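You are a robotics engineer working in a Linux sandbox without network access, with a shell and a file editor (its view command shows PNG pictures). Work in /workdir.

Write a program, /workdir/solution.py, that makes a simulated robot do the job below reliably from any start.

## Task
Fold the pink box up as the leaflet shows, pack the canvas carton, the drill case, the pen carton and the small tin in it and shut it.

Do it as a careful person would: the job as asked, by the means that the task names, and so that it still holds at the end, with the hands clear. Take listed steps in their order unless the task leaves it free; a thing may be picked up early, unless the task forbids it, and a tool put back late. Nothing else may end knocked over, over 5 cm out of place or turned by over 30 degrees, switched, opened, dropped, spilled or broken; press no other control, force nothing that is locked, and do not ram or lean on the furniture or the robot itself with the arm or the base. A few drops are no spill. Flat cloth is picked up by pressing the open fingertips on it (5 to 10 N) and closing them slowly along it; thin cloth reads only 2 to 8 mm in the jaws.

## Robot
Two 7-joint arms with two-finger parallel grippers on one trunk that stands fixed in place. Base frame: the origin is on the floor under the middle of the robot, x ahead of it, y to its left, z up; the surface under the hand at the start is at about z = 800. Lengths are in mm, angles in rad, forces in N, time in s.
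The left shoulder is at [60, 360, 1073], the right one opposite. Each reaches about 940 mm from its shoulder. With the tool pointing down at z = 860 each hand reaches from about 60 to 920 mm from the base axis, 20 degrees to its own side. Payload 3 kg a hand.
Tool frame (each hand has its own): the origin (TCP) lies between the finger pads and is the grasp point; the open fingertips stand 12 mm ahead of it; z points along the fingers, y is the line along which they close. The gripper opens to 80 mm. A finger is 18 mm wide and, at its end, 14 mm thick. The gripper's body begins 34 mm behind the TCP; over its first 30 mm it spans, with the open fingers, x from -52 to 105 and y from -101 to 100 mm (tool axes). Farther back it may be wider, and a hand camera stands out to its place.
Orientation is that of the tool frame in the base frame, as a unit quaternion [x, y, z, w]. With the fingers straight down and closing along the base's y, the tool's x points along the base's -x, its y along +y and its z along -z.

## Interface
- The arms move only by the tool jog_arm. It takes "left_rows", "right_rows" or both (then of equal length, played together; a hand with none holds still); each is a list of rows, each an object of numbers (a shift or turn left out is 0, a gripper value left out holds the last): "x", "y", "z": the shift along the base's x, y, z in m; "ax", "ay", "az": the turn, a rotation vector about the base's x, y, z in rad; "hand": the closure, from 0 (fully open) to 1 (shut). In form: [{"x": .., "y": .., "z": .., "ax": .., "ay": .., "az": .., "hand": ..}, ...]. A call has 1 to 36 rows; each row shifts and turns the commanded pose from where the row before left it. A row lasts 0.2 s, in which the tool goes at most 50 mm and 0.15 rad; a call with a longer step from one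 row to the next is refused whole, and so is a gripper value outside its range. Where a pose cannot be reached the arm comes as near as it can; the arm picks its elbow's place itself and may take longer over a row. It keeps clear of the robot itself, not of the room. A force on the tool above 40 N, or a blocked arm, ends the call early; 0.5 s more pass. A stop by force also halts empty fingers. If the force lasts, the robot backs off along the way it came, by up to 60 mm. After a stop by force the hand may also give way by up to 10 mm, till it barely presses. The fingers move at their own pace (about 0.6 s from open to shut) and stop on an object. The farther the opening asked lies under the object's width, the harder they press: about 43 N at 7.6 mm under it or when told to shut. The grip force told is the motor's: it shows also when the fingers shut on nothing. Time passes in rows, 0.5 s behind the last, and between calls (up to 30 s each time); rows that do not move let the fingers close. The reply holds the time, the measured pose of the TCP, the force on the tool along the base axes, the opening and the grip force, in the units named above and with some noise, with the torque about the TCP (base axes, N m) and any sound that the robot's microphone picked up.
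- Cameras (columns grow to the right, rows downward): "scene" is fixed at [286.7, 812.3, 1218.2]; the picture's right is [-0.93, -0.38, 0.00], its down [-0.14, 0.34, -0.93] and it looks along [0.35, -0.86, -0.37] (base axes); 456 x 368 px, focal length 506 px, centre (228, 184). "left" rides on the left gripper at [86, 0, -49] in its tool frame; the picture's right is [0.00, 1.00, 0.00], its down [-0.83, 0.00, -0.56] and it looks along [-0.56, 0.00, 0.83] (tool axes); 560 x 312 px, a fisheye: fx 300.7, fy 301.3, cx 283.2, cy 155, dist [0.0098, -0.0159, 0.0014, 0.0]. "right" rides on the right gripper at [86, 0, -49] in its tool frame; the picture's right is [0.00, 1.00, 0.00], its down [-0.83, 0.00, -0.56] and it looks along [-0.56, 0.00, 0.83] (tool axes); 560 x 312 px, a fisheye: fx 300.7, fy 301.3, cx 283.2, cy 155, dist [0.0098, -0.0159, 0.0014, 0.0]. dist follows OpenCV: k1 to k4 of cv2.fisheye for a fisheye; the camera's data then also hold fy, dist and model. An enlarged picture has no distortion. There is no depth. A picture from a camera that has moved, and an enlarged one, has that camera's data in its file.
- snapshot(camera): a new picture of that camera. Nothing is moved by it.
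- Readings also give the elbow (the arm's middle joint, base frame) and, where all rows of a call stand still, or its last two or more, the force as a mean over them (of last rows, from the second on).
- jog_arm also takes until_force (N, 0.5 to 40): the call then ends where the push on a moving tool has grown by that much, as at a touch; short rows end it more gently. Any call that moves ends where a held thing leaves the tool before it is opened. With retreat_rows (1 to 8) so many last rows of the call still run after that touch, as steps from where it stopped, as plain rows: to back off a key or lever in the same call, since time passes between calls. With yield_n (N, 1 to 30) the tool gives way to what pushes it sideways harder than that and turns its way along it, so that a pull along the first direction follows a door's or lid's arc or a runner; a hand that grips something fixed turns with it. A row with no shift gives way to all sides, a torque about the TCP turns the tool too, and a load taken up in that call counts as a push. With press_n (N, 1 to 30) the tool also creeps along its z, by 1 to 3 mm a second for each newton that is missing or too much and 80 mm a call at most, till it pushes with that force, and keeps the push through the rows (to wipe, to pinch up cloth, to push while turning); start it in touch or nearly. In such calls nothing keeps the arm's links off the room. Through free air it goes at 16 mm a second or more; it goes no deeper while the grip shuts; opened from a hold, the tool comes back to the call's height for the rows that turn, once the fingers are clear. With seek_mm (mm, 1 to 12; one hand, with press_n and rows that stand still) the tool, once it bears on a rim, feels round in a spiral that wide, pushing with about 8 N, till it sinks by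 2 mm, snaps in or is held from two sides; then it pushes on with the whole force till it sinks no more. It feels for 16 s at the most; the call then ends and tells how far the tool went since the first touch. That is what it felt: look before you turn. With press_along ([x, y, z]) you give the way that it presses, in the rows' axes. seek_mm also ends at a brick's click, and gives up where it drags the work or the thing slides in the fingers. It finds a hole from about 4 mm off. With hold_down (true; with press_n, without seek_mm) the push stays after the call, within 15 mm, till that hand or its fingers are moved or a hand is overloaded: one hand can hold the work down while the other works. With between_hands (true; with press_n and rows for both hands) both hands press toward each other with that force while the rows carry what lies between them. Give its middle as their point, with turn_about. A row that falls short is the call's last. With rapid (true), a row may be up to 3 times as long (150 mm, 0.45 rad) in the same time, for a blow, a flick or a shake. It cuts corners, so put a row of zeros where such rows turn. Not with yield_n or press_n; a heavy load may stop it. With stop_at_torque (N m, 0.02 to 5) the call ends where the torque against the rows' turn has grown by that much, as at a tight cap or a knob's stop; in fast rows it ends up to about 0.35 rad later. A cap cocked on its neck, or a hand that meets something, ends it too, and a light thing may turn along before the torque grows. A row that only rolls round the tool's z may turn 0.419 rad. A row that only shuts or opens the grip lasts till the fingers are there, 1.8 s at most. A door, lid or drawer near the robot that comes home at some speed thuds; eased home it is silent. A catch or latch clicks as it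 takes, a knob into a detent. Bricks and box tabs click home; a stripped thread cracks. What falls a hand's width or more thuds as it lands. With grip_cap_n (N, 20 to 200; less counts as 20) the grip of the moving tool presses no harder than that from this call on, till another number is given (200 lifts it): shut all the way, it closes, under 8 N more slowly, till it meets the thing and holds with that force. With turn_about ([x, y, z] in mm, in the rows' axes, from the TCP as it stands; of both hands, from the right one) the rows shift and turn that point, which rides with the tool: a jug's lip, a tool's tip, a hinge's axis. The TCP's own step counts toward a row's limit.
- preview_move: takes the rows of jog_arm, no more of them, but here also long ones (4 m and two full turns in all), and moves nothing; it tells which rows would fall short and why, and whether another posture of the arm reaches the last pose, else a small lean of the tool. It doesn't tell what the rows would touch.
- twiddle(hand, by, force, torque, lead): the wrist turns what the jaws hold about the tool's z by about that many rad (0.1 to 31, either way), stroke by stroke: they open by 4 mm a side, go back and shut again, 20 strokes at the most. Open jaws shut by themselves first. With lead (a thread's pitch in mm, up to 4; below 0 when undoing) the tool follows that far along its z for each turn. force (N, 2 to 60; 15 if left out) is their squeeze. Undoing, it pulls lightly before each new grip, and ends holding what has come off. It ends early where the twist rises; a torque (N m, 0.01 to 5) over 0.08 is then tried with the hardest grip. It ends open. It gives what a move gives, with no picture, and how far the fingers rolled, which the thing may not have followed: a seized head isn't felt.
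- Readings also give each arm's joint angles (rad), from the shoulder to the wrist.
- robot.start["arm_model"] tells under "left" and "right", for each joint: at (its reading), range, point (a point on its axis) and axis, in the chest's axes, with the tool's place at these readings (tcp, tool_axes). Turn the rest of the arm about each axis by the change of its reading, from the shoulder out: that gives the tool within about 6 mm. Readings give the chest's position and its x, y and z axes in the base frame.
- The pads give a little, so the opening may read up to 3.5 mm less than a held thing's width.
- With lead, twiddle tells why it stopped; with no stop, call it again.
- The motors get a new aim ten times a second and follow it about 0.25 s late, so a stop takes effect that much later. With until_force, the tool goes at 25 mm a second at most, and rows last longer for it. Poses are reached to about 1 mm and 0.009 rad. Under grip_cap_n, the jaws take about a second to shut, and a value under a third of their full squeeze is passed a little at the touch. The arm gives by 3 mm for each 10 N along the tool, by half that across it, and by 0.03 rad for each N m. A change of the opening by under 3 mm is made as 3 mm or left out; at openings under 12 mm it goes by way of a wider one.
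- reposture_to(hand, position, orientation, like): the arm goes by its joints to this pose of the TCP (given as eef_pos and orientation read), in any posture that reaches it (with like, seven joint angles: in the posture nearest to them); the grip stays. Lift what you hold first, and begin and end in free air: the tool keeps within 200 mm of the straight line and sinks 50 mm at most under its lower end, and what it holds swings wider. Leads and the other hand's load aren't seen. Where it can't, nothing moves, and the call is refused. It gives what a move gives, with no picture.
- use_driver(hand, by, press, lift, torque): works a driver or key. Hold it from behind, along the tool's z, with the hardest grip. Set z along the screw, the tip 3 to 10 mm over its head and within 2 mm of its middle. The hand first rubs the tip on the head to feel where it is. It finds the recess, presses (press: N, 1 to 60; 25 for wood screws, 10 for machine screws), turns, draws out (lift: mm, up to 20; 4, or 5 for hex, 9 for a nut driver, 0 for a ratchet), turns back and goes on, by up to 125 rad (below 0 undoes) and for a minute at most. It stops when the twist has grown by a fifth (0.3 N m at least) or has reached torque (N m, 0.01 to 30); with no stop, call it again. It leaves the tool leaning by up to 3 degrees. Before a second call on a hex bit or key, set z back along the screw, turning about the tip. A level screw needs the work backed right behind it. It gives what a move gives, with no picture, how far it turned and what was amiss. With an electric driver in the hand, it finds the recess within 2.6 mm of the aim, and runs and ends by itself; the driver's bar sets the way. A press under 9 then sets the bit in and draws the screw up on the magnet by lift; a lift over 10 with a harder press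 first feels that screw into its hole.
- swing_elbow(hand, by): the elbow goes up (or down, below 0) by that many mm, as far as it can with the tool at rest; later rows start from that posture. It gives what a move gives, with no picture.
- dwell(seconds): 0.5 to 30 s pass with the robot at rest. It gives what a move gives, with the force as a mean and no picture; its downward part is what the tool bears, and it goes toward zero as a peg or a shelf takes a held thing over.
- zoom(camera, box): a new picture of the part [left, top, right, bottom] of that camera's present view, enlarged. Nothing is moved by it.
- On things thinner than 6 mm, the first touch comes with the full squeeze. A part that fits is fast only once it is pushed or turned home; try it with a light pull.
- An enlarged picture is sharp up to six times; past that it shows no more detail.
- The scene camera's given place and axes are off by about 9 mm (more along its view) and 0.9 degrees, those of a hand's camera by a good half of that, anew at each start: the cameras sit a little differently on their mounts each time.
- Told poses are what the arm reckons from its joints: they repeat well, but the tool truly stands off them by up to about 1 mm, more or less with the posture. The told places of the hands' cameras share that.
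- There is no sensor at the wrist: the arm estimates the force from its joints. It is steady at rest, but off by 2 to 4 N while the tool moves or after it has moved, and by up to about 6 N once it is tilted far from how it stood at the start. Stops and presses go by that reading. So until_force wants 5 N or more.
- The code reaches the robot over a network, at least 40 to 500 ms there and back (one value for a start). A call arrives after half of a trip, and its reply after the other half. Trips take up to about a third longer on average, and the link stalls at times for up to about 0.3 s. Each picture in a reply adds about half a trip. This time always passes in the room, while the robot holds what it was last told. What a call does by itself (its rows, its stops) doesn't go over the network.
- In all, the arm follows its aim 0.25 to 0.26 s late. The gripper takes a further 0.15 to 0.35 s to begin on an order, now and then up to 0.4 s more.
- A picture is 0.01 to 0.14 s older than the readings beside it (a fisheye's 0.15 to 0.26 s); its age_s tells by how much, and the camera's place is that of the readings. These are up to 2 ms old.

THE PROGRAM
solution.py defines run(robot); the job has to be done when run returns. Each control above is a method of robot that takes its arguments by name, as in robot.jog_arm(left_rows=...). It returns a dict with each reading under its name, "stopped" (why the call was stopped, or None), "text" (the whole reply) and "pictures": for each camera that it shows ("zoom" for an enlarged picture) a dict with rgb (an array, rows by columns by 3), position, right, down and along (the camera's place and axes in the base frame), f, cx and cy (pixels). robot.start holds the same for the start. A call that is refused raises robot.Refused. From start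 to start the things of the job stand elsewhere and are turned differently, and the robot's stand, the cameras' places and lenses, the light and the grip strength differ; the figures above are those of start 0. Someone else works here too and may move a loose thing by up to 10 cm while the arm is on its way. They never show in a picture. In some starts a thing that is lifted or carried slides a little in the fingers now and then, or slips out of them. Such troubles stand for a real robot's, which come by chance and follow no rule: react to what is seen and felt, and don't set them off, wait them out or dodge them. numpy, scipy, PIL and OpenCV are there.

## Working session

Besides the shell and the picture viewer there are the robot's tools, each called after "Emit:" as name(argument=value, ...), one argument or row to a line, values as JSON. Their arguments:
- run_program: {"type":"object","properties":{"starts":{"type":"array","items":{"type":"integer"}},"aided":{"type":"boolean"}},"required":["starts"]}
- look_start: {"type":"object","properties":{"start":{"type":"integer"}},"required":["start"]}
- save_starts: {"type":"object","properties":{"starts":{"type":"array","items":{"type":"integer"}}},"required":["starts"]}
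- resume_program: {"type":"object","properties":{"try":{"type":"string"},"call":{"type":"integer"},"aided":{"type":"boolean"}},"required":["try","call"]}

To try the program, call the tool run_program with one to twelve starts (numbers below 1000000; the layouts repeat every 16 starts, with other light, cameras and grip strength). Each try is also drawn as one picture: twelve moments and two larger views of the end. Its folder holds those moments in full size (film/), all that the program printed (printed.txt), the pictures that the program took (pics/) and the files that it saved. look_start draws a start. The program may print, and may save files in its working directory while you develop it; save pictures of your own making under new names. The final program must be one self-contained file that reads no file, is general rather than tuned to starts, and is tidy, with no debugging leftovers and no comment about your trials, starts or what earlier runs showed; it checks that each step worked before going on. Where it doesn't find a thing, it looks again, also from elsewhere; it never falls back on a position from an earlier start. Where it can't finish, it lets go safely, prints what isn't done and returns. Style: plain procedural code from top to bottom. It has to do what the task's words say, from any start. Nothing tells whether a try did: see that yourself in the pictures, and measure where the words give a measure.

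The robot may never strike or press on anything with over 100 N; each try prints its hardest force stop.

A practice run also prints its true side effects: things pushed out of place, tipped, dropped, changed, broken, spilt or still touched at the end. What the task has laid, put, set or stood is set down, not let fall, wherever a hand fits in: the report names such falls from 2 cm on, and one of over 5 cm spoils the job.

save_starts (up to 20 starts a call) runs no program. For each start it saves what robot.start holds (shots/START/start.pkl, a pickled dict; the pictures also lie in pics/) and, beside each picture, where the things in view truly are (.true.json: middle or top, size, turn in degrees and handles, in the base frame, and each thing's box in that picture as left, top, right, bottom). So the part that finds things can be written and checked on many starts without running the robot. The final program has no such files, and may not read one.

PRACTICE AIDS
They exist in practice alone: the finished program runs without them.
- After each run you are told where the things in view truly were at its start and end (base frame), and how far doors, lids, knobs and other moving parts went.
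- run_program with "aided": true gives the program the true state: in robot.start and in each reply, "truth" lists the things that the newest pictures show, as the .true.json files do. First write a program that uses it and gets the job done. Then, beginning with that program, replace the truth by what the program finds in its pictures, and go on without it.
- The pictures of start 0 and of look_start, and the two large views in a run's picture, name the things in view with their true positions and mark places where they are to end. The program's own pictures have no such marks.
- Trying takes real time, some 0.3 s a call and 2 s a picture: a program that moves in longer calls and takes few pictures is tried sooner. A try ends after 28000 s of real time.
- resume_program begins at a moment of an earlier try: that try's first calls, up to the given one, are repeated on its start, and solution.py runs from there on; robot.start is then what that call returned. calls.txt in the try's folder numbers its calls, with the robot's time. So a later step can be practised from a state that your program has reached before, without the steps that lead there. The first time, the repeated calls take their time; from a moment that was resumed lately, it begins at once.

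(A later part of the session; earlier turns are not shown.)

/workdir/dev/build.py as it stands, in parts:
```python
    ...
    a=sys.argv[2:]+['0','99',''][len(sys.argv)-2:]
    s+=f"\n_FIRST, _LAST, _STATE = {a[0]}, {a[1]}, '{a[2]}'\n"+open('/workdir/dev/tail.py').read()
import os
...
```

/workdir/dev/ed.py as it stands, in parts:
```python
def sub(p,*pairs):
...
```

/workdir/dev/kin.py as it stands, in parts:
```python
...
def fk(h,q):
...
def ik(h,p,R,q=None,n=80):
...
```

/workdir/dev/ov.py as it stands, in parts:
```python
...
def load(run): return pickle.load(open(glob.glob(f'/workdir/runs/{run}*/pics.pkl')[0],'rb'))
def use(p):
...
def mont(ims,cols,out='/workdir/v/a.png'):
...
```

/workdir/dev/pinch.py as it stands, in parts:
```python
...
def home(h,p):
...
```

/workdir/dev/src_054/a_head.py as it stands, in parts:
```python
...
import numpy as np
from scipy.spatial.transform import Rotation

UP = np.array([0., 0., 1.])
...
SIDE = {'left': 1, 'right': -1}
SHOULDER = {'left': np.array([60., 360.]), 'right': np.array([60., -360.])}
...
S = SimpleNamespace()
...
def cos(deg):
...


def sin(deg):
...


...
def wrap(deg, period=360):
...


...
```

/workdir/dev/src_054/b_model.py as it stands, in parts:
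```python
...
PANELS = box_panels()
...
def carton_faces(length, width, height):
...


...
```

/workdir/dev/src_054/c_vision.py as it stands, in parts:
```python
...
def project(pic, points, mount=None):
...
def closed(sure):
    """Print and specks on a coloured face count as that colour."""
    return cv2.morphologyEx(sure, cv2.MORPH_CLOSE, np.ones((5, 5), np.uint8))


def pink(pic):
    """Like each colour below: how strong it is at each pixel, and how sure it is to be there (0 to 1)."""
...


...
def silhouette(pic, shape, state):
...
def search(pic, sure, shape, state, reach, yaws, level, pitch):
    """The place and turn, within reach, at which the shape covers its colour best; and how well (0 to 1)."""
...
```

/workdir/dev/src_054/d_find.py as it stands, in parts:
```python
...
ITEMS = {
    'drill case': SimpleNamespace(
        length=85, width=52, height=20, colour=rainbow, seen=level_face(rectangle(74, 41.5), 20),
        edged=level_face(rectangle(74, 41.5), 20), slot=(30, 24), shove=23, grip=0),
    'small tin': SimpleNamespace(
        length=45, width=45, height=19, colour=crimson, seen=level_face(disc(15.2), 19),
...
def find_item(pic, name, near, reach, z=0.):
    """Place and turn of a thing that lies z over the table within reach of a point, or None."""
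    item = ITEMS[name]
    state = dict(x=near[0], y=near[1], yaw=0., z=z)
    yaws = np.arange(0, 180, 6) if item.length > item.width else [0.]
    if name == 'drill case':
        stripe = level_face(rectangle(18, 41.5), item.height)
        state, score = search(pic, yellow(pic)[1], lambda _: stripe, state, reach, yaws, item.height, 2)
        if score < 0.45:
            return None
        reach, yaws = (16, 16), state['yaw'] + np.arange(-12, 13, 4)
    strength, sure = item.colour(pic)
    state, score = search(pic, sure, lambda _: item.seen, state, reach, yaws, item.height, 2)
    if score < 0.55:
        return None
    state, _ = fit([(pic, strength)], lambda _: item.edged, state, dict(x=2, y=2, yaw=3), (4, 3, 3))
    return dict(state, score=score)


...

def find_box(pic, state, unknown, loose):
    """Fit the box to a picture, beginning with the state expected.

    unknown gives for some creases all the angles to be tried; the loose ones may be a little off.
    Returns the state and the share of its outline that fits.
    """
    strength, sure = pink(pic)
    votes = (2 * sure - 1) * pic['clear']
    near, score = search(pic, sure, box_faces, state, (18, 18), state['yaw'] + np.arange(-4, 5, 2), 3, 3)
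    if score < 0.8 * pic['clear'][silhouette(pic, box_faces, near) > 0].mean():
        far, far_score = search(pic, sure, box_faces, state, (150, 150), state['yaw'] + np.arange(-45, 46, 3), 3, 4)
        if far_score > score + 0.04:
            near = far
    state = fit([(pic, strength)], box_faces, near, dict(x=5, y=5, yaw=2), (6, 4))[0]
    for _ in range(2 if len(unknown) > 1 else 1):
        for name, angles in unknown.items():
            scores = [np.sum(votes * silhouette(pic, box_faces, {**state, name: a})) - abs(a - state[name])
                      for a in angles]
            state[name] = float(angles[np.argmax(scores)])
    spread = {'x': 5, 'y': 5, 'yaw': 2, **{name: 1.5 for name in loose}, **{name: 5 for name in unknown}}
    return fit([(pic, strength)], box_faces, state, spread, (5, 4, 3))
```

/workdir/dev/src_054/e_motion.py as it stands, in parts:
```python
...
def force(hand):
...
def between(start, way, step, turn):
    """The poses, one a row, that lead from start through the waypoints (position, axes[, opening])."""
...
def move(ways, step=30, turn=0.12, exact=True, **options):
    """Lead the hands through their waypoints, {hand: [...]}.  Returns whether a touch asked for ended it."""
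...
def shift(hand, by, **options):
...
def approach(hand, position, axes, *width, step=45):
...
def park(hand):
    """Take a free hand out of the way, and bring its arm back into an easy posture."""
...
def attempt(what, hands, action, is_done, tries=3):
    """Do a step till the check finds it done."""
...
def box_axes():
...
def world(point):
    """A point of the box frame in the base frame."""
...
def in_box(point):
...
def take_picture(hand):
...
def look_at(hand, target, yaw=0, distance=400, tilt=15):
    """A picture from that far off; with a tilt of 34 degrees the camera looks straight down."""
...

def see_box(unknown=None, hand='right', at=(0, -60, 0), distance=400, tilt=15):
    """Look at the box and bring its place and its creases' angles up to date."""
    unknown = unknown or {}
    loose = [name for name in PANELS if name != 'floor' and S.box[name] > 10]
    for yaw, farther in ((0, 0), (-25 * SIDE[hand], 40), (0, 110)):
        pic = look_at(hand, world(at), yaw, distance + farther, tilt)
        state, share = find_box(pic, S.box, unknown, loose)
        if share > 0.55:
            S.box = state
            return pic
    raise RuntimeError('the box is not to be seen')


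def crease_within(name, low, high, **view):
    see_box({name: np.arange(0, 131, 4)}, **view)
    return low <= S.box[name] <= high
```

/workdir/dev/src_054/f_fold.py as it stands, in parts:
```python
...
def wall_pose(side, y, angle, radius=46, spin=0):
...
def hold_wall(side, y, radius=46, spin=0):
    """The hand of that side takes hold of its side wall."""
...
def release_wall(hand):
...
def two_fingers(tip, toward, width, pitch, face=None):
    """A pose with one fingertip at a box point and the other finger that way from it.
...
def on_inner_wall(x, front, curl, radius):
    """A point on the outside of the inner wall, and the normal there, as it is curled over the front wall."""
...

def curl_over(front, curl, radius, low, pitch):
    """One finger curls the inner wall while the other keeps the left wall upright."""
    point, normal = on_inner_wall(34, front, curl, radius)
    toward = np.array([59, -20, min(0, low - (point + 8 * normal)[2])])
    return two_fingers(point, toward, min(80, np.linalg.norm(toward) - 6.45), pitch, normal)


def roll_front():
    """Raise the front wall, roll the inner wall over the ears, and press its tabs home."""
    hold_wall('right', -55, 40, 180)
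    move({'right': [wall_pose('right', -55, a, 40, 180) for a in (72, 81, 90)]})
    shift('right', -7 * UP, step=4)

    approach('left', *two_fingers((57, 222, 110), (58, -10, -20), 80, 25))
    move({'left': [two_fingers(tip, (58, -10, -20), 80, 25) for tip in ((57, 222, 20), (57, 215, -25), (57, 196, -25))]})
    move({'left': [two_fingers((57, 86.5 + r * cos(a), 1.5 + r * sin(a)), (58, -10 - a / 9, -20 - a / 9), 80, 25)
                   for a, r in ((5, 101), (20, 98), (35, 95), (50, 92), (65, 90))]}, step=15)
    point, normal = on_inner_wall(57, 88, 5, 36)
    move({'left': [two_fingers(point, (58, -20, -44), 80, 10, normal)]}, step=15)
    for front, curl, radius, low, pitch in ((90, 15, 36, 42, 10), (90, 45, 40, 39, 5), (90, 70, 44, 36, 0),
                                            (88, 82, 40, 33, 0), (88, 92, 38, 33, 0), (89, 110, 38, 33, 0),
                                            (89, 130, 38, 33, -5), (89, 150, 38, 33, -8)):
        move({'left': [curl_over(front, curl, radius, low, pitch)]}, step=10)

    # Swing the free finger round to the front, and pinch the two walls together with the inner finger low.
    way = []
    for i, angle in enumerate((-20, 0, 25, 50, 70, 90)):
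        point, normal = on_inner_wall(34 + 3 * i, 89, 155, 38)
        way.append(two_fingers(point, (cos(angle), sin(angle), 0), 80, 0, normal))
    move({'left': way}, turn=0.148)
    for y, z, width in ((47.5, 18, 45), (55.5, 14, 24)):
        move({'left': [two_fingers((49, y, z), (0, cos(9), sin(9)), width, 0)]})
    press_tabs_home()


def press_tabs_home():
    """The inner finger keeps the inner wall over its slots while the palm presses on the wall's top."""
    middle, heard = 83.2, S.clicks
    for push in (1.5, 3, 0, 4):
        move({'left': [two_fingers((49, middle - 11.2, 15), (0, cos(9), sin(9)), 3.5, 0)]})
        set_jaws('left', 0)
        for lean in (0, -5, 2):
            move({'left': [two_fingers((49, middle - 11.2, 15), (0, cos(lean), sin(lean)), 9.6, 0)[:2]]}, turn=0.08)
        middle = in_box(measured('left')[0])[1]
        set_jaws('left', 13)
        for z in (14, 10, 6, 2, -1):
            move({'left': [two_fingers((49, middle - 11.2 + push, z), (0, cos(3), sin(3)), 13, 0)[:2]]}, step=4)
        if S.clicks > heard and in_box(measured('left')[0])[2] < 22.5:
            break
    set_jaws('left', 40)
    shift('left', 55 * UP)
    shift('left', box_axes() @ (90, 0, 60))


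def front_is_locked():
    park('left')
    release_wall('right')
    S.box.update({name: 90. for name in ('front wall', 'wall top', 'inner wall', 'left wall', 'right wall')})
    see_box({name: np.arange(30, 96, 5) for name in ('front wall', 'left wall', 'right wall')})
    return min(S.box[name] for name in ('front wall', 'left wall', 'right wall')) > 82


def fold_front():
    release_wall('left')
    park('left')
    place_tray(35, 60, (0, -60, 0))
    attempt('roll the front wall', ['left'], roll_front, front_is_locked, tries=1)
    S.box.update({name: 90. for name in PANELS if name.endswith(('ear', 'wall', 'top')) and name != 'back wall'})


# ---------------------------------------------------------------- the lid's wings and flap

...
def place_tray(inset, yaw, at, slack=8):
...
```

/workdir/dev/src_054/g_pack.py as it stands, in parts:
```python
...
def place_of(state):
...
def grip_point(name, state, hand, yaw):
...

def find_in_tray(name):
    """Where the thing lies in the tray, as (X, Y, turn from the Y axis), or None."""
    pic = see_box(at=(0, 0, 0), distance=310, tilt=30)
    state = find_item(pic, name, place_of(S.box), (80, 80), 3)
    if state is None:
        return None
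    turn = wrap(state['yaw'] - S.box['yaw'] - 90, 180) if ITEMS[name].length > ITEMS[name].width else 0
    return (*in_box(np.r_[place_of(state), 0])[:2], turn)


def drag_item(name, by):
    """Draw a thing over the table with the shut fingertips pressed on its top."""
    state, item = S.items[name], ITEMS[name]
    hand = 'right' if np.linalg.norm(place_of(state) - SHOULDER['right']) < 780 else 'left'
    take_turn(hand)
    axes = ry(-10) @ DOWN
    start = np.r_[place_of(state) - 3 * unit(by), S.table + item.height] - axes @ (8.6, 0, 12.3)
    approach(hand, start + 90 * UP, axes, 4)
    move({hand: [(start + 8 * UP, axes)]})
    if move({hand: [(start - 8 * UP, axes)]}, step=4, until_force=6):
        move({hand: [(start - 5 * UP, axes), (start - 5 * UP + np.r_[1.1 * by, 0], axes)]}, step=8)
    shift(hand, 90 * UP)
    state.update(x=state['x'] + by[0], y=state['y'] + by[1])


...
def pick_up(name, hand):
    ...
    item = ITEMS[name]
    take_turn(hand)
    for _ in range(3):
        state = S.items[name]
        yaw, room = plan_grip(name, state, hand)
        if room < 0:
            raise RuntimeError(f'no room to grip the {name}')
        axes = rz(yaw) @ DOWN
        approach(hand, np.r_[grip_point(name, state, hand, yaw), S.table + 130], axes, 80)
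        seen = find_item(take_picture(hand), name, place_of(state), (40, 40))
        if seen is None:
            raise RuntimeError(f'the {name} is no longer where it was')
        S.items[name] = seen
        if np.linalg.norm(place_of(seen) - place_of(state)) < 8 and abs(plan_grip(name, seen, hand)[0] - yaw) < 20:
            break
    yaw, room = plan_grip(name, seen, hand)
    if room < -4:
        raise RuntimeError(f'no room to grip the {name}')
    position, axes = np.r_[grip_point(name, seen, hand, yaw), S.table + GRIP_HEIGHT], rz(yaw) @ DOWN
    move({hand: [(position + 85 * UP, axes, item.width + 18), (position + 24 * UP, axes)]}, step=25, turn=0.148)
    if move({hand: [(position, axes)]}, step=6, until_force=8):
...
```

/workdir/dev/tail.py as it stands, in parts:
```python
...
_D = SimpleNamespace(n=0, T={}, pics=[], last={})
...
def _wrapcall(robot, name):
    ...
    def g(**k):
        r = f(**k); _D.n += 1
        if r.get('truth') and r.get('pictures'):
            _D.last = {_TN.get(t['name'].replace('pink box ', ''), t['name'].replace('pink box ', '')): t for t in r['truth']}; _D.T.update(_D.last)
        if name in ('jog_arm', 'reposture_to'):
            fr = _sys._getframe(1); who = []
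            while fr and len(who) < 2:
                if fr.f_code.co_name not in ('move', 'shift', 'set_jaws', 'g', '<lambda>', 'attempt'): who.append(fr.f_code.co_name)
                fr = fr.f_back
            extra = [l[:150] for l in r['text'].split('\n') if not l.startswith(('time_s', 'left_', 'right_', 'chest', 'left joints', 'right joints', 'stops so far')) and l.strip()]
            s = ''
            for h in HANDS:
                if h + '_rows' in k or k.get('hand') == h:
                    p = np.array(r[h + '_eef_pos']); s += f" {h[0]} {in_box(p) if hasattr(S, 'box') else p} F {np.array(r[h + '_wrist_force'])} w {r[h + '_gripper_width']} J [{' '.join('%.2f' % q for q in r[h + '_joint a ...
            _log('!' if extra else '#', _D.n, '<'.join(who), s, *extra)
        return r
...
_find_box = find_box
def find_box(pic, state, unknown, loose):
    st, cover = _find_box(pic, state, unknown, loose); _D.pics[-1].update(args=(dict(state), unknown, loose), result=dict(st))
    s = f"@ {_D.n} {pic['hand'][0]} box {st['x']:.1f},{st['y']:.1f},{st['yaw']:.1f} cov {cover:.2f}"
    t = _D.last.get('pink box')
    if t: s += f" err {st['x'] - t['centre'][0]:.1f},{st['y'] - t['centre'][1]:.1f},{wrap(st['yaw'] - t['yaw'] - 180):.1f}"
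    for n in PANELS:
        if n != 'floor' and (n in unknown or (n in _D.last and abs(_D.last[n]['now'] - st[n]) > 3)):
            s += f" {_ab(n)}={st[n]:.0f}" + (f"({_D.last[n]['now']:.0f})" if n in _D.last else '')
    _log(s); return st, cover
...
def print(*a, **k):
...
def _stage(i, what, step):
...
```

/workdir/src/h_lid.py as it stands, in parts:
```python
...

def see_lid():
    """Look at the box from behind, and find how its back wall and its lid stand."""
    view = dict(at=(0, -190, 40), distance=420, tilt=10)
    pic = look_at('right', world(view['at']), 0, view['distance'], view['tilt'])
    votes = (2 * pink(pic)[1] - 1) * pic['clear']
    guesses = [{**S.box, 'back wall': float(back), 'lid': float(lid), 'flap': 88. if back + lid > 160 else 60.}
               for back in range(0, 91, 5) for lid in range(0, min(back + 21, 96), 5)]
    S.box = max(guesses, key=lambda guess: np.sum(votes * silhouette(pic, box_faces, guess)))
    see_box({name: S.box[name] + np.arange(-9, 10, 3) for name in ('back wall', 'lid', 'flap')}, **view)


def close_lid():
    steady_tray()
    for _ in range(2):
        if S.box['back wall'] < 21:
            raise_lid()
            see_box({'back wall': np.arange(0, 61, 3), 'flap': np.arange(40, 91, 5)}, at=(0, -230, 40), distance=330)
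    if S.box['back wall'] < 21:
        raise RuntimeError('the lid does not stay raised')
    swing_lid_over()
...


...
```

View /workdir/v/a.png

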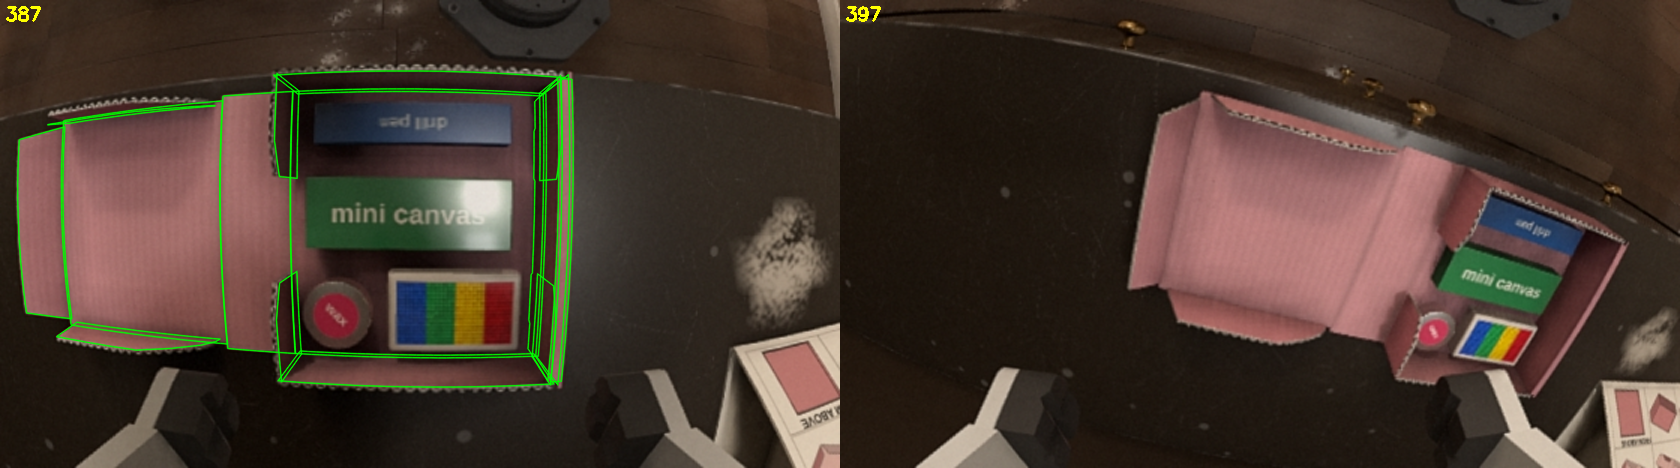

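```bash
cd /workdir/dev && cat > /tmp/t.py <<'E'
import sys; sys.path.insert(0,'/workdir/dev')
import kin
from ov import *
np.set_printoptions(precision=2,suppress=True,linewidth=200)
S.table=800.
def chain(h,q):
    p,R,P,X=kin.fk(h,q); return [P[3],P[5],P[6],p-60*R[:,2]]
def seg(a,b): return a+np.linspace(0,1,15)[:,None]*(b-a)
def dist(ql,qr):
    L,Rr=chain('left',ql),chain('right',qr); out=[]
    for i in range(3):
        out.append([int(np.linalg.norm(seg(L[i],L[i+1])[:,None]-seg(Rr[j],Rr[j+1])[None],axis=2).min()) for j in range(3)])
    return out
for edge in (475,529,583):
  for lane in (-270,-310):
    S.box=dict(x=edge+37,y=lane,yaw=60.)
    p,R=wall_pose('right',-55,90,40,180)
    pl,Rl,_=curl_over(89,150,38,33,-8); ql,e=kin.ik('left',pl,Rl,[0.67,0.96,0.04,1.15,0.57,1.18,-0.42])
    print(edge,lane,'left',ql,round(e,1))
    for q0 in ([-2.28,-0.46,2.30,2.33,0.64,0.58,-3.09],[0,0.3,0,2.36,0,0.49,-2.6],[-0.42,0.32,0.36,2.36,-0.25,0.49,-2.46],[-0.87,0.3,0.77,2.5,-0.46,0.46,-2.31],[-1.2,0.6,1.1,2.4,-0.9,0.7,-2.0]):
        q,e=kin.ik('right',p,R,q0); print('   ',q,kin.fk('right',q)[2][3].round(),dist(ql,q))
E
python /tmp/t.py; for s in 0 2 3 6 7; do sed -n '/^== 5 /,/^== 6 /p' ../runs/055_start$s/log.txt | grep roll_front | tail -5 | head -2| cut -c1-160; done
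```

```text
475 -270 left [ 1.04  0.85 -0.21  1.36  0.18  1.08 -0.06] 0.0
    [-2.17 -0.33  2.22  2.52  0.59  0.49 -3.07] [ 199. -273. 1356.] [[190, 191, 262], [178, 168, 175], [190, 168, 175]]
    [-0.03  0.18 -0.01  2.55  0.    0.41 -2.66] [ 199. -365. 1369.] [[227, 227, 262], [213, 175, 175], [220, 175, 175]]
    [-0.47  0.2   0.4   2.55 -0.19  0.41 -2.52] [ 197. -393. 1367.] [[239, 238, 262], [224, 175, 175], [230, 175, 175]]
    [-0.89  0.27  0.78  2.53 -0.45  0.45 -2.33] [ 194. -433. 1362.] [[255, 248, 262], [237, 175, 175], [242, 175, 175]]
    [-1.31  0.53  1.16  2.48 -0.91  0.63 -2.02] [ 183. -523. 1328.] [[278, 259, 262], [257, 175, 175], [259, 175, 175]]
475 -310 left [ 1.04  0.98 -0.2   1.12  0.19  1.19 -0.01] 0.0
    [-2.26 -0.34  2.22  2.51  0.6   0.5  -3.17] [ 208. -283. 1354.] [[183, 186, 264], [171, 165, 175], [183, 165, 175]]
    [-0.1   0.19 -0.03  2.54  0.01  0.41 -2.75] [ 200. -376. 1368.] [[222, 222, 264], [206, 175, 176], [214, 175, 176]]
    [-0.53  0.21  0.38  2.54 -0.19  0.42 -2.61] [ 196. -405. 1367.] [[235, 234, 264], [218, 175, 175], [224, 175, 175]]
    [-0.96  0.28  0.77  2.52 -0.45  0.46 -2.42] [ 189. -445. 1361.] [[250, 246, 264], [232, 175, 175], [236, 175, 175]]
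    [-1.38  0.54  1.15  2.47 -0.91  0.64 -2.11] [ 170. -534. 1327.] [[275, 259, 264], [253, 175, 175], [254, 175, 175]]
529 -270 left [ 0.96  1.   -0.21  1.09  0.19  1.2  -0.1 ] 0.0
    [-2.28 -0.46  2.3   2.34  0.64  0.58 -3.1 ] [ 230. -257. 1332.] [[184, 186, 260], [174, 167, 175], [188, 167, 175]]
    [-0.03  0.29 -0.    2.37  0.    0.48 -2.65] [ 230. -365. 1352.] [[225, 225, 260], [212, 175, 175], [221, 175, 175]]
    [-0.43  0.32  0.37  2.37 -0.24  0.49 -2.48] [ 228. -404. 1349.] [[240, 237, 260], [225, 175, 175], [232, 175, 175]]
    [-0.8   0.4   0.72  2.35 -0.52  0.55 -2.29] [ 225. -452. 1340.] [[255, 248, 260], [239, 175, 175], [244, 175, 175]]
    [-1.16  0.64  1.07  2.3  -0.91  0.72 -2.03] [ 215. -532. 1303.] [[274, 257, 260], [255, 175, 175], [258, 175, 175]]
529 -310 left [ 0.94  1.22 -0.19  0.69  0.19  1.38 -0.03] 0.0
    [-2.36 -0.47  2.3   2.32  0.65  0.59 -3.18] [ 239. -269. 1330.] [[180, 184, 263], [169, 165, 175], [182, 165, 175]]
    [-0.09  0.3  -0.02  2.36  0.01  0.48 -2.74] [ 231. -377. 1351.] [[222, 222, 263], [206, 175, 175], [214, 175, 175]]
    [-0.49  0.32  0.35  2.36 -0.23  0.49 -2.56] [ 226. -416. 1348.] [[237, 236, 263], [221, 175, 175], [227, 175, 175]]
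    [-0.86  0.4   0.7   2.34 -0.51  0.55 -2.37] [ 219. -463. 1339.] [[253, 248, 263], [235, 175, 175], [239, 175, 175]]
    [-1.23  0.64  1.06  2.29 -0.91  0.73 -2.11] [ 203. -544. 1302.] [[273, 258, 263], [252, 175, 175], [254, 175, 175]]
583 -270 left [ 0.79  1.31 -0.03  0.5   0.02  1.46 -0.07] 2.3
    [-2.37 -0.58  2.36  2.14  0.66  0.68 -3.09] [ 260. -248. 1306.] [[187, 190, 263], [176, 169, 177], [189, 169, 177]]
    [-0.03  0.41 -0.    2.18  0.    0.56 -2.65] [ 261. -365. 1331.] [[228, 228, 263], [214, 177, 177], [221, 177, 177]]
    [-0.39  0.43  0.35  2.17 -0.27  0.58 -2.46] [ 259. -411. 1327.] [[244, 242, 263], [228, 177, 177], [234, 177, 177]]
    [-0.72  0.53  0.68  2.15 -0.55  0.64 -2.27] [ 255. -462. 1314.] [[260, 252, 263], [242, 177, 177], [246, 177, 177]]
    [-1.02  0.74  1.    2.11 -0.9   0.81 -2.06] [ 247. -534. 1277.] [[276, 259, 263], [256, 177, 177], [258, 177, 177]]
583 -310 left [ 0.82  1.4  -0.03  0.35  0.02  1.51 -0.04] 28.4
    [-2.44 -0.59  2.35  2.13  0.67  0.69 -3.17] [ 269. -261. 1304.] [[197, 207, 288], [186, 182, 198], [192, 182, 198]]
    [-0.08  0.41 -0.02  2.17  0.01  0.56 -2.73] [ 261. -378. 1329.] [[243, 243, 288], [222, 196, 198], [225, 196, 198]]
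    [-0.45  0.44  0.34  2.16 -0.26  0.58 -2.54] [ 256. -424. 1326.] [[260, 259, 288], [237, 198, 198], [239, 198, 198]]
    [-0.78  0.53  0.67  2.14 -0.54  0.64 -2.35] [ 249. -475. 1313.] [[276, 272, 288], [252, 198, 198], [253, 198, 198]]
    [-1.09  0.74  1.    2.1  -0.9   0.81 -2.13] [ 236. -546. 1276.] [[293, 282, 288], [266, 198, 198], [267, 198, 198]]
# 168 press_tabs_home<roll_front  l [48.1 84.1 22.3] F [-1.9  2.3  9.7] w 13.3 J [1.03 0.85 -0.21 1.44 0.23 0.92 1.79]
# 169 press_tabs_home<roll_front  l [48.  83.8 22.1] F [-2.6  3.3 14.9] w 13.3 J [1.03 0.85 -0.21 1.44 0.23 0.92 1.79]
# 181 press_tabs_home<roll_front  l [48.4 83.3 23. ] F [ 0.6  3.3 15.2] w 13.3 J [1.34 0.82 -0.50 1.61 0.50 0.88 1.68]
# 182 press_tabs_home<roll_front  l [48.5 83.  22.3] F [ 0.6  3.4 19.2] w 13.3 J [1.34 0.82 -0.50 1.61 0.50 0.87 1.68]
# 160 press_tabs_home<roll_front  l [49.2 82.5 22.9] F [ 0.7  1.2 13.4] w 13.3 J [1.32 0.82 -0.48 1.60 0.48 0.88 1.68]
# 161 press_tabs_home<roll_front  l [49.2 81.9 22.2] F [ 1.1  4.  16.9] w 13.3 J [1.32 0.82 -0.48 1.60 0.48 0.87 1.68]
# 181 press_tabs_home<roll_front  l [49.3 82.9 23.4] F [-0.4  2.3 15.1] w 13.3 J [1.40 0.89 -0.58 1.52 0.58 0.94 1.67]
# 182 press_tabs_home<roll_front  l [49.4 82.7 22.4] F [-1.   2.7 19.6] w 13.3 J [1.40 0.90 -0.58 1.52 0.58 0.94 1.67]
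# 167 press_tabs_home<roll_front  l [49.2 83.5 22.7] F [-2.4  3.1 11.8] w 13.2 J [1.33 0.82 -0.48 1.61 0.48 0.88 1.69]
# 168 press_tabs_home<roll_front  l [49.  83.  22.2] F [-2.5  3.8 16. ] w 13.2 J [1.33 0.82 -0.48 1.61 0.48 0.88 1.69]
```

```bash
cd /workdir && cat > dev/evalitem.py <<'E'
"""scores of find_item at the true place (and best false score) over logged pictures"""
import sys,os; sys.path.insert(0,'/workdir/dev')
import ov
from ov import *
from multiprocessing import Pool
def job(run):
    P=load(run); out=[]; log=open(glob.glob(f'/workdir/runs/{run}*/log.txt')[0]).read()
    used={(int(m[0]),m[1]) for m in re.findall(r'\ni (\d+) \w (\w+ \w+)',log)}
    for p in P:
        for name,item in ITEMS.items():
            if (p['n'],name) not in used or name not in p['truth']: continue
            pic=use(p); t=p['truth'][name]; c=np.array(t['centre']); z=3. if c[2]-item.height/2>802 else 0.
            px=project(pic,c)[0]
            if not(40<px[0]<520 and 20<px[1]<290): continue
            st=dict(x=c[0],y=c[1],yaw=0.,z=z); yaws=t['yaw']+np.arange(-3,4,3) if item.length>item.width else [0.]
            sure=item.colour(pic)[1]
            s=search(pic,sure,lambda _:item.seen,st,(8,8),yaws,item.height,2)[1]
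            hide=dict(pic); m=silhouette(pic,lambda _:carton_faces(item.length+10,item.width+10,item.height),dict(st,yaw=t['yaw']))
            f=search(pic,sure*(1-m),lambda _:item.seen,st,(140,200),np.arange(0,180,12) if item.length>item.width else [0.],item.height,2)[1]
            out.append((name,run,p['n'],round(float(s),2),round(float(f),2),z))
    return out
if __name__=='__main__':
    runs=[os.path.basename(d) for g in sys.argv[1:] for d in sorted(glob.glob(f'/workdir/runs/{g}*'))]
    R=sum(Pool(4).map(job,runs),[])
    for name in ITEMS:
        r=[x for x in R if x[0]==name]; print(name,len(r),'low',[(x[1][:3]+x[1][9:],x[2],x[3]) for x in sorted(r,key=lambda x:x[3])[:8]],'median',np.median([x[3] for x in r]),'false',[(x[1][:3]+x[1][9:],x[2],x[4]) for x in sorted(r,key=lambda x:-x[4])[:3]])
E
nproc; time python dev/evalitem.py 050 055
```

```text
2
drill case 56 low [('0557', 278, 0.58), ('0557', 300, 0.61), ('0550', 263, 0.76), ('0504', 16, 0.81), ('0509', 282, 0.82), ('0509', 304, 0.84), ('0504', 296, 0.86), ('0552', 354, 0.86)] median 0.89 false [('0509', 16, 0.76), ('0504', 16, 0.68), ('0509', 282, 0.64)]
small tin 43 low [('0504', 274, 0.57), ('0501', 319, 0.71), ('0504', 276, 0.71), ('0501', 275, 0.72), ('0504', 16, 0.72), ('0556', 298, 0.73), ('0501', 297, 0.74), ('0509', 16, 0.74)] median 0.77 false [('0509', 16, 0.39), ('0553', 257, 0.33), ('0505', 298, 0.32)]
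pen carton 55 low [('0552', 325, 0.66), ('0552', 305, 0.69), ('0504', 316, 0.72), ('0552', 298, 0.72), ('0556', 340, 0.73), ('0557', 342, 0.74), ('0550', 344, 0.77), ('0552', 276, 0.77)] median 0.92 false [('0509', 16, 0.27), ('0509', 304, 0.26), ('0509', 315, 0.26)]
canvas carton 93 low [('0552', 387, 0.53), ('0557', 365, 0.58), ('0504', 16, 0.63), ('0509', 304, 0.63), ('0552', 389, 0.64), ('0509', 337, 0.68), ('0509', 349, 0.68), ('0509', 282, 0.69)] median 0.91 false [('0552', 360, 0.18), ('0509', 394, 0.17), ('0509', 409, 0.17)]
real	0m4.225s
user	0m6.142s
sys	0m0.781s
```

```bash
cd /workdir && cat > /tmp/t.py <<'E'
import sys; sys.path.insert(0,'/workdir/dev')
from ov import *
ims=[]
for run,n,name in (('055_start7',278,'drill case'),('050_start4',274,'small tin'),('055_start2',325,'pen carton'),('055_start7',365,'canvas carton'),('050_start4',16,'canvas carton'),('050_start9',304,'canvas carton')):
    p=[p for p in load(run) if p['n']==n][0]; pic=use(p); u,v=project(pic,np.array(p['truth'][name]['centre']))[0].astype(int)
    sure=ITEMS[name].colour(pic)[1]
    def crop(im): return cv2.resize(cv2.copyMakeBorder(im,80,80,80,80,0)[v+10:v+150,u+10:u+150],(280,280),interpolation=cv2.INTER_CUBIC)
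    ims.append(np.vstack([crop(pic['rgb']),crop(np.repeat((sure*255).astype(np.uint8)[...,None],3,2))]))
mont(ims,6)
E
python /tmp/t.py
```

```text
(no output)
```

View /workdir/v/a.png

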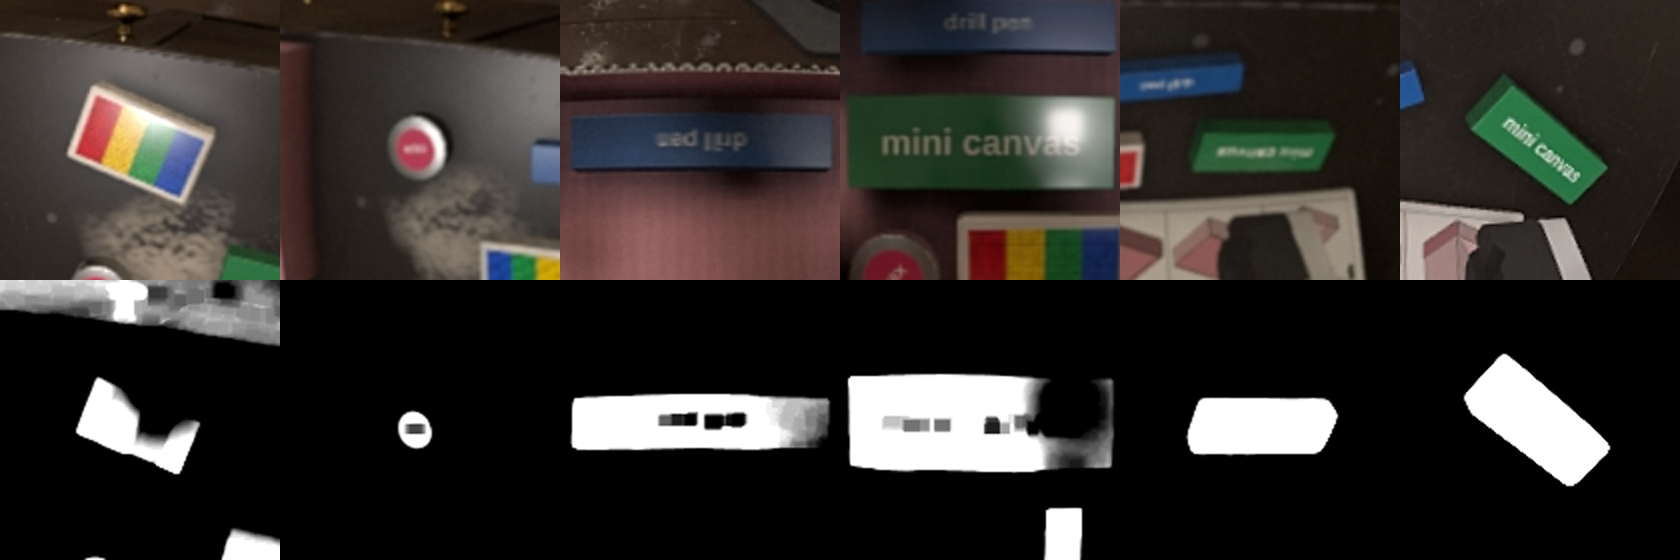

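```bash
cd /workdir && python - <<'E'
import sys; sys.path.insert(0,'dev')
from ed import *
sub('a_head.py',("from scipy.spatial","from scipy.ndimage import binary_fill_holes\nfrom scipy.spatial"))
sub('c_vision.py',("""    return cv2.morphologyEx(sure, cv2.MORPH_CLOSE, np.ones((5, 5), np.uint8))
""","""    sure = cv2.morphologyEx(sure, cv2.MORPH_CLOSE, np.ones((5, 5), np.uint8))
    return np.maximum(sure, binary_fill_holes(sure > 0.5) & (sure <= 0.5))
"""))
sub('d_find.py',("    if score < 0.55:\n","    if score < 0.48:\n"),
('''def find_box(pic, state, unknown, loose):
    """Fit the box to a picture, beginning with the state expected.

    unknown gives for some creases all the angles to be tried; the loose ones may be a little off.
    Returns the state and the share of its outline that fits.
    """
    strength, sure = pink(pic)
    votes = (2 * sure - 1) * pic['clear']
''','''def find_box(pic, guesses, unknown):
    """Fit the box to a picture, beginning with the likeliest of the states guessed.

    unknown gives for some creases all the angles to be tried; other bent ones may be a little off.
    Returns the state and the share of its outline that fits.
    """
    strength, sure = pink(pic)
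    votes = (2 * sure - 1) * pic['clear']
    state = max(guesses, key=lambda guess: np.sum(votes * silhouette(pic, box_faces, guess)))
    loose = [name for name in PANELS if name != 'floor' and state[name] > 10]
'''))
between('e_motion.py','def see_box','def crease_within','''def see_box(unknown=None, hand='right', at=(0, -60, 0), distance=400, tilt=15, guesses=({},)):
    """Look at the box and bring its place and its creases' angles up to date."""
    for yaw, farther in ((0, 0), (-25 * SIDE[hand], 40), (0, 110)):
        pic = look_at(hand, world(at), yaw, distance + farther, tilt)
        state, share = find_box(pic, [{**S.box, **guess} for guess in guesses], unknown or {})
        if share > 0.55:
            S.box = state
            return pic
    raise RuntimeError('the box is not to be seen')


''')
between('h_lid.py','def see_lid','def close_lid','')
sub('h_lid.py',("""    see_lid()
""","""    guesses = [{'back wall': float(back), 'lid': float(lid), 'flap': 88. if back + lid > 160 else 60.}
               for back in range(0, 91, 5) for lid in range(0, min(back + 21, 96), 5)]
    see_box({'back wall': np.arange(0, 91, 3), 'lid': np.arange(0, 97, 3), 'flap': np.arange(40, 91, 5)},
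            at=(0, -190, 40), distance=420, tilt=10, guesses=guesses)
"""))
between('f_fold.py','def curl_over','    # Swing the free finger','''def curl_over(front, curl, radius, low, pitch, x=34):
    """One finger curls the inner wall while the other keeps the left wall upright."""
    point, normal = on_inner_wall(x, front, curl, radius)
    toward = np.array([59, -20, min(0, low - (point + 8 * normal)[2])])
    return two_fingers(point, toward, min(80, np.linalg.norm(toward) - 6.45), pitch, normal)


def raise_front():
    """Get one finger under the overhanging inner wall, and sweep it up with the front wall."""
    approach('left', *two_fingers((57, 222, 110), (58, -10, -20), 80, 25))
    move({'left': [two_fingers(tip, (58, -10, -20), 80, 25) for tip in ((57, 222, 20), (57, 215, -25), (57, 196, -25))]})
    move({'left': [two_fingers((57, 86.5 + r * cos(a), 1.5 + r * sin(a)), (58, -10 - a / 9, -20 - a / 9), 80, 25)
                   for a, r in ((5, 101), (20, 98), (35, 95), (50, 92), (65, 90))]}, step=15)
    point, normal = on_inner_wall(57, 88, 5, 36)
    move({'left': [two_fingers(point, (58, -20, -44), 80, 10, normal)]}, step=15)


def raise_front_again(front, curl):
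    """Push a front wall that has sprung half open upright by its curled inner wall."""
    first = curl_over(front - 10, curl - 10, 32, 39, 0, 62)
    approach('left', first[0] + box_axes() @ (0, 20, 90), first[1], 80)
    move({'left': [first]}, step=20)
    move({'left': [curl_over(a, curl, 34, 38, 0, x) for a, x in zip(np.linspace(front, 88, 4), (58, 45, 36, 34))]},
         step=8)


def roll_front():
    """Raise the front wall, roll the inner wall over the ears, and press its tabs home."""
    park('right')
    hold_wall('right', -55, 40, 180)
    if S.reply['right_elbow'][1] > -335:
        S.reply = S.robot.swing_elbow(hand='right', by=60)
    move({'right': [wall_pose('right', -55, a, 40, 180) for a in (72, 81, 90)]})
    shift('right', -7 * UP, step=4)

    curled = S.box['wall top'] + S.box['inner wall']
    if S.box['front wall'] < 25:
        raise_front()
    else:
        raise_front_again(S.box['front wall'], curled)
    for front, curl, radius, low, pitch in ((90, 15, 36, 42, 10), (90, 45, 40, 39, 5), (90, 70, 44, 36, 0),
                                            (88, 82, 40, 33, 0), (88, 92, 38, 33, 0), (89, 110, 38, 33, 0),
                                            (89, 130, 38, 33, -5), (89, 150, 38, 33, -8)):
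        if curl > curled:
            move({'left': [curl_over(front, curl, radius, low, pitch)]}, step=10)

''')
sub('f_fold.py',
("""        for z in (14, 10, 6, 2, -1):
            move({'left': [two_fingers((49, middle - 11.2 + push, z), (0, cos(3), sin(3)), 13, 0)[:2]]}, step=4)
""","""        for z in (14, 10, 6, 2, -1, -3, -5):
            move({'left': [two_fingers((49, middle - 11.2 + push, z), (0, cos(3), sin(3)), 13, 0)[:2]]}, step=4)
            if z < 0 and force('left')[2] > 18:
                break
"""))
between('f_fold.py','def front_is_locked',"    S.box.update({name: 90. for name in PANELS if name.endswith",'''def front_is_locked():
    park('left')
    release_wall('right')
    names = ('front wall', 'wall top', 'inner wall', 'left wall', 'right wall')
    guesses = [dict(zip(names, map(float, angles)))
               for angles in ((90, 90, 90, 90, 90), (52, 55, 43, 65, 65), (52, 55, 13, 65, 65), (0, 0, 0, 65, 65))]
    see_box({name: np.arange(0, 96, 5) for name in names if name != 'wall top'}, guesses=guesses)
    return min(S.box[name] for name in ('front wall', 'left wall', 'right wall')) > 82


def fold_front():
    release_wall('left')
    park('left')
    stretch = np.hypot(S.edge + 35 - SHOULDER['left'][0], S.lane - SHOULDER['left'][1])
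    place_tray(35 - np.clip(1.5 * (stretch - 835), 0, 30), 60, (0, -60, 0))
    attempt('roll the front wall', ['left'], roll_front, front_is_locked)
''')
between('g_pack.py','def find_in_tray','def drag_item','''def find_in_tray(name):
    """Where the thing lies in the tray, as (X, Y, turn from the Y axis), or None."""
    for y, distance, tilt in ((0, 310, 30), (-50, 340, 20), (40, 380, 12)):
        pic = see_box(at=(0, y, 0), distance=distance, tilt=tilt)
        state = find_item(pic, name, place_of(S.box), (76, 70), 3)
        if state:
            turn = wrap(state['yaw'] - S.box['yaw'] - 90, 180) if ITEMS[name].length > ITEMS[name].width else 0
            return (*in_box(np.r_[place_of(state), 0])[:2], turn)
    return None


''')
sub('g_pack.py',("""        approach(hand, np.r_[grip_point(name, state, hand, yaw), S.table + 130], axes, 80)
        seen = find_item(take_picture(hand), name, place_of(state), (40, 40))
        if seen is None:
            raise RuntimeError(f'the {name} is no longer where it was')
""","""        for height in (130, 190):
            approach(hand, np.r_[grip_point(name, state, hand, yaw), S.table + height], axes, 80)
            seen = find_item(take_picture(hand), name, place_of(state), (40, 40))
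            if seen:
                break
        else:
            raise RuntimeError(f'the {name} is no longer where it was')
"""))
s=open('dev/tail.py').read()
s=s.replace("""def find_box(pic, state, unknown, loose):
    st, cover = _find_box(pic, state, unknown, loose); _D.pics[-1].update(args=(dict(state), unknown, loose), result=dict(st))""","""def find_box(pic, guesses, unknown):
    st, cover = _find_box(pic, guesses, unknown); _D.pics[-1].update(args=(guesses, unknown), result=dict(st))""")
s=s.replace("if name in ('jog_arm', 'reposture_to'):","if name in ('jog_arm', 'reposture_to', 'swing_elbow'):")
s=s.replace("abs(_D.last[n]['now'] - st[n]) > 3","abs(_D.last[n]['now'] - st[n]) > 4")
open('dev/tail.py','w').write(s)
E
python dev/evalitem.py 050 055; mkdir -p runs/tmp8; cp runs/055_start8/state100.pkl runs/tmp8/state5.pkl
cat > dev/exp3.py <<'E'

def _exp():
    front_is_locked(); fold_front()
STEPS=[_stage(5,'exp',_exp)]
E
EXP=dev/exp3.py python dev/build.py dev 5 5 tmp8
```

```text
drill case 56 low [('0557', 278, 0.58), ('0557', 300, 0.61), ('0550', 263, 0.76), ('0504', 16, 0.81), ('0509', 282, 0.82), ('0509', 304, 0.84), ('0504', 296, 0.86), ('0552', 354, 0.86)] median 0.89 false [('0509', 16, 0.76), ('0504', 327, 0.74), ('0557', 302, 0.71)]
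small tin 43 low [('0504', 274, 0.64), ('0501', 275, 0.72), ('0504', 16, 0.72), ('0556', 298, 0.73), ('0501', 297, 0.74), ('0509', 16, 0.74), ('0509', 282, 0.74), ('0556', 276, 0.74)] median 0.81 false [('0509', 16, 0.39), ('0553', 257, 0.33), ('0505', 298, 0.32)]
pen carton 55 low [('0552', 305, 0.69), ('0552', 325, 0.72), ('0504', 316, 0.74), ('0556', 340, 0.78), ('0501', 317, 0.79), ('0550', 344, 0.81), ('0557', 342, 0.81), ('0553', 297, 0.82)] median 0.92 false [('0509', 16, 0.27), ('0509', 304, 0.26), ('0509', 315, 0.26)]
canvas carton 93 low [('0552', 387, 0.55), ('0557', 365, 0.6), ('0504', 16, 0.63), ('0509', 304, 0.63), ('0552', 389, 0.64), ('0509', 337, 0.68), ('0509', 349, 0.68), ('0509', 282, 0.69)] median 0.91 false [('0552', 360, 0.18), ('0509', 394, 0.17), ('0509', 409, 0.17)]
```

Emit:
resume_program(
  try="055_start8",
  call=199,
  aided=true,
)

```text
start 8: the program ran to its end; ended at 490 s after 89 calls; force stops 0; side effects: none; picture: runs/056_start8/film.png
truly, at the start (base frame, mm): pink box middle [688.0, -333.0, 801.0], turned 147.0 degrees; canvas carton middle [631.0, 258.0, 810.0], turned 152.0 degrees; pink box inside top [687.0, -334.0, 803.0], turned 147.0 degrees; drill case middle [645.0, -43.0, 810.0], turned 134.0 degrees; pen carton middle [576.0, 110.0, 809.0], turned -86.0 degrees; small tin middle [651.0, 65.0, 809.0], turned -171.0 degrees; pink box right side middle [589.0, -268.0, 801.0], turned to 0.0 degrees (shut 90.0, open 0.0); pink box right back ear middle [527.0, -362.0, 801.0], turned to 0.0 degrees (shut 90.0, open 0.0); pink box right front ear middle [651.0, -174.0, 801.0], turned to -0.0 degrees (shut 90.0, open 0.0); leaflet middle [831.0, 106.0, 933.0], turned -85.0 degrees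; pink box back wall middle [626.0, -428.0, 801.0], turned to -0.0 degrees (shut 90.0, open 0.0); pink box front wall middle [750.0, -238.0, 801.0], turned to -0.0 degrees (shut 90.0, open 0.0); pink box right lid wing middle [475.0, -462.0, 801.0], turned to 0.0 degrees (shut 90.0, open 0.0); pink box wall top middle [766.0, -213.0, 801.0], turned to -0.0 degrees (shut 90.0, open 0.0); pink box inner wall middle [782.0, -188.0, 801.0], turned to -0.0 degrees (shut 90.0, open 0.0); pink box lid middle [567.0, -518.0, 801.0], turned to -0.0 degrees (shut 90.0, open 0.0)
truly, at the end (base frame, mm): pink box middle [575.0, -264.0, 802.0], turned -121.0 degrees; canvas carton middle [631.0, 258.0, 810.0], turned 152.0 degrees; pink box inside top [576.0, -265.0, 803.0], turned -121.0 degrees; drill case middle [645.0, -43.0, 810.0], turned 134.0 degrees; pen carton middle [576.0, 110.0, 809.0], turned -86.0 degrees; small tin middle [651.0, 65.0, 809.0], turned -171.0 degrees; pink box right side middle [522.0, -352.0, 826.0], turned to 65.2 degrees (shut 90.0, open 0.0); pink box right back ear middle [608.0, -372.0, 838.0], turned to 88.8 degrees (shut 90.0, open 0.0); pink box right front ear middle [464.0, -287.0, 838.0], turned to 88.7 degrees (shut 90.0, open 0.0); pink box inner wall middle [493.0, -216.0, 862.0], turned to 44.9 degrees (shut 90.0, open 0.0); pink box wall top middle [473.0, -204.0, 846.0], turned to 54.4 degrees (shut 90.0, open 0.0); pink box right lid wing middle [713.0, -471.0, 802.0], turned to 0.8 degrees (shut 90.0, open 0.0); pink box front wall middle [486.0, -212.0, 822.0], turned to 51.5 degrees (shut 90.0, open 0.0); pink box back wall middle [672.0, -322.0, 802.0], turned to -0.0 degrees (shut 90.0, open 0.0); pink box left back ear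 middle [686.0, -242.0, 838.0], turned to 87.2 degrees (shut 90.0, open 0.0); pink box left front ear middle [541.0, -155.0, 838.0], turned to 86.3 degrees (shut 90.0, open 0.0)
truly, parts that move: pink box right side turns from 90 (shut) to 0 (open) degrees: 0 at the start, 0 to 129.3 on the way, 65.2 at the end; pink box right back ear turns from 90 (shut) to 0 (open) degrees: 0 at the start, 0 to 172 on the way, 88.8 at the end; pink box right front ear turns from 90 (shut) to 0 (open) degrees: -0 at the start, -0 to 171.9 on the way, 88.7 at the end; pink box back wall turns from 90 (shut) to 0 (open) degrees: -0 at the start, -2 to 0.4 on the way, -0 at the end; pink box front wall turns from 90 (shut) to 0 (open) degrees: -0 at the start, -0.3 to 90.5 on the way, 51.5 at the end; pink box right lid wing turns from 90 (shut) to 0 (open) degrees: 0 at the start, 0 to 0.8 on the way, 0.8 at the end; pink box wall top turns from 90 (shut) to 0 (open) degrees: -0 at the start, -0.3 to 97.5 on the way, 54.4 at the end; pink box inner wall turns from 90 (shut) to 0 (open) degrees: -0 at the start, -0.2 to 84.7 on the way, 44.9 at the end
roll the front wall: the arm falls short
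roll the front wall: the arm falls short
roll the front wall: the arm falls short
Stopped: could not roll the front wall.  Not done: exp.
```

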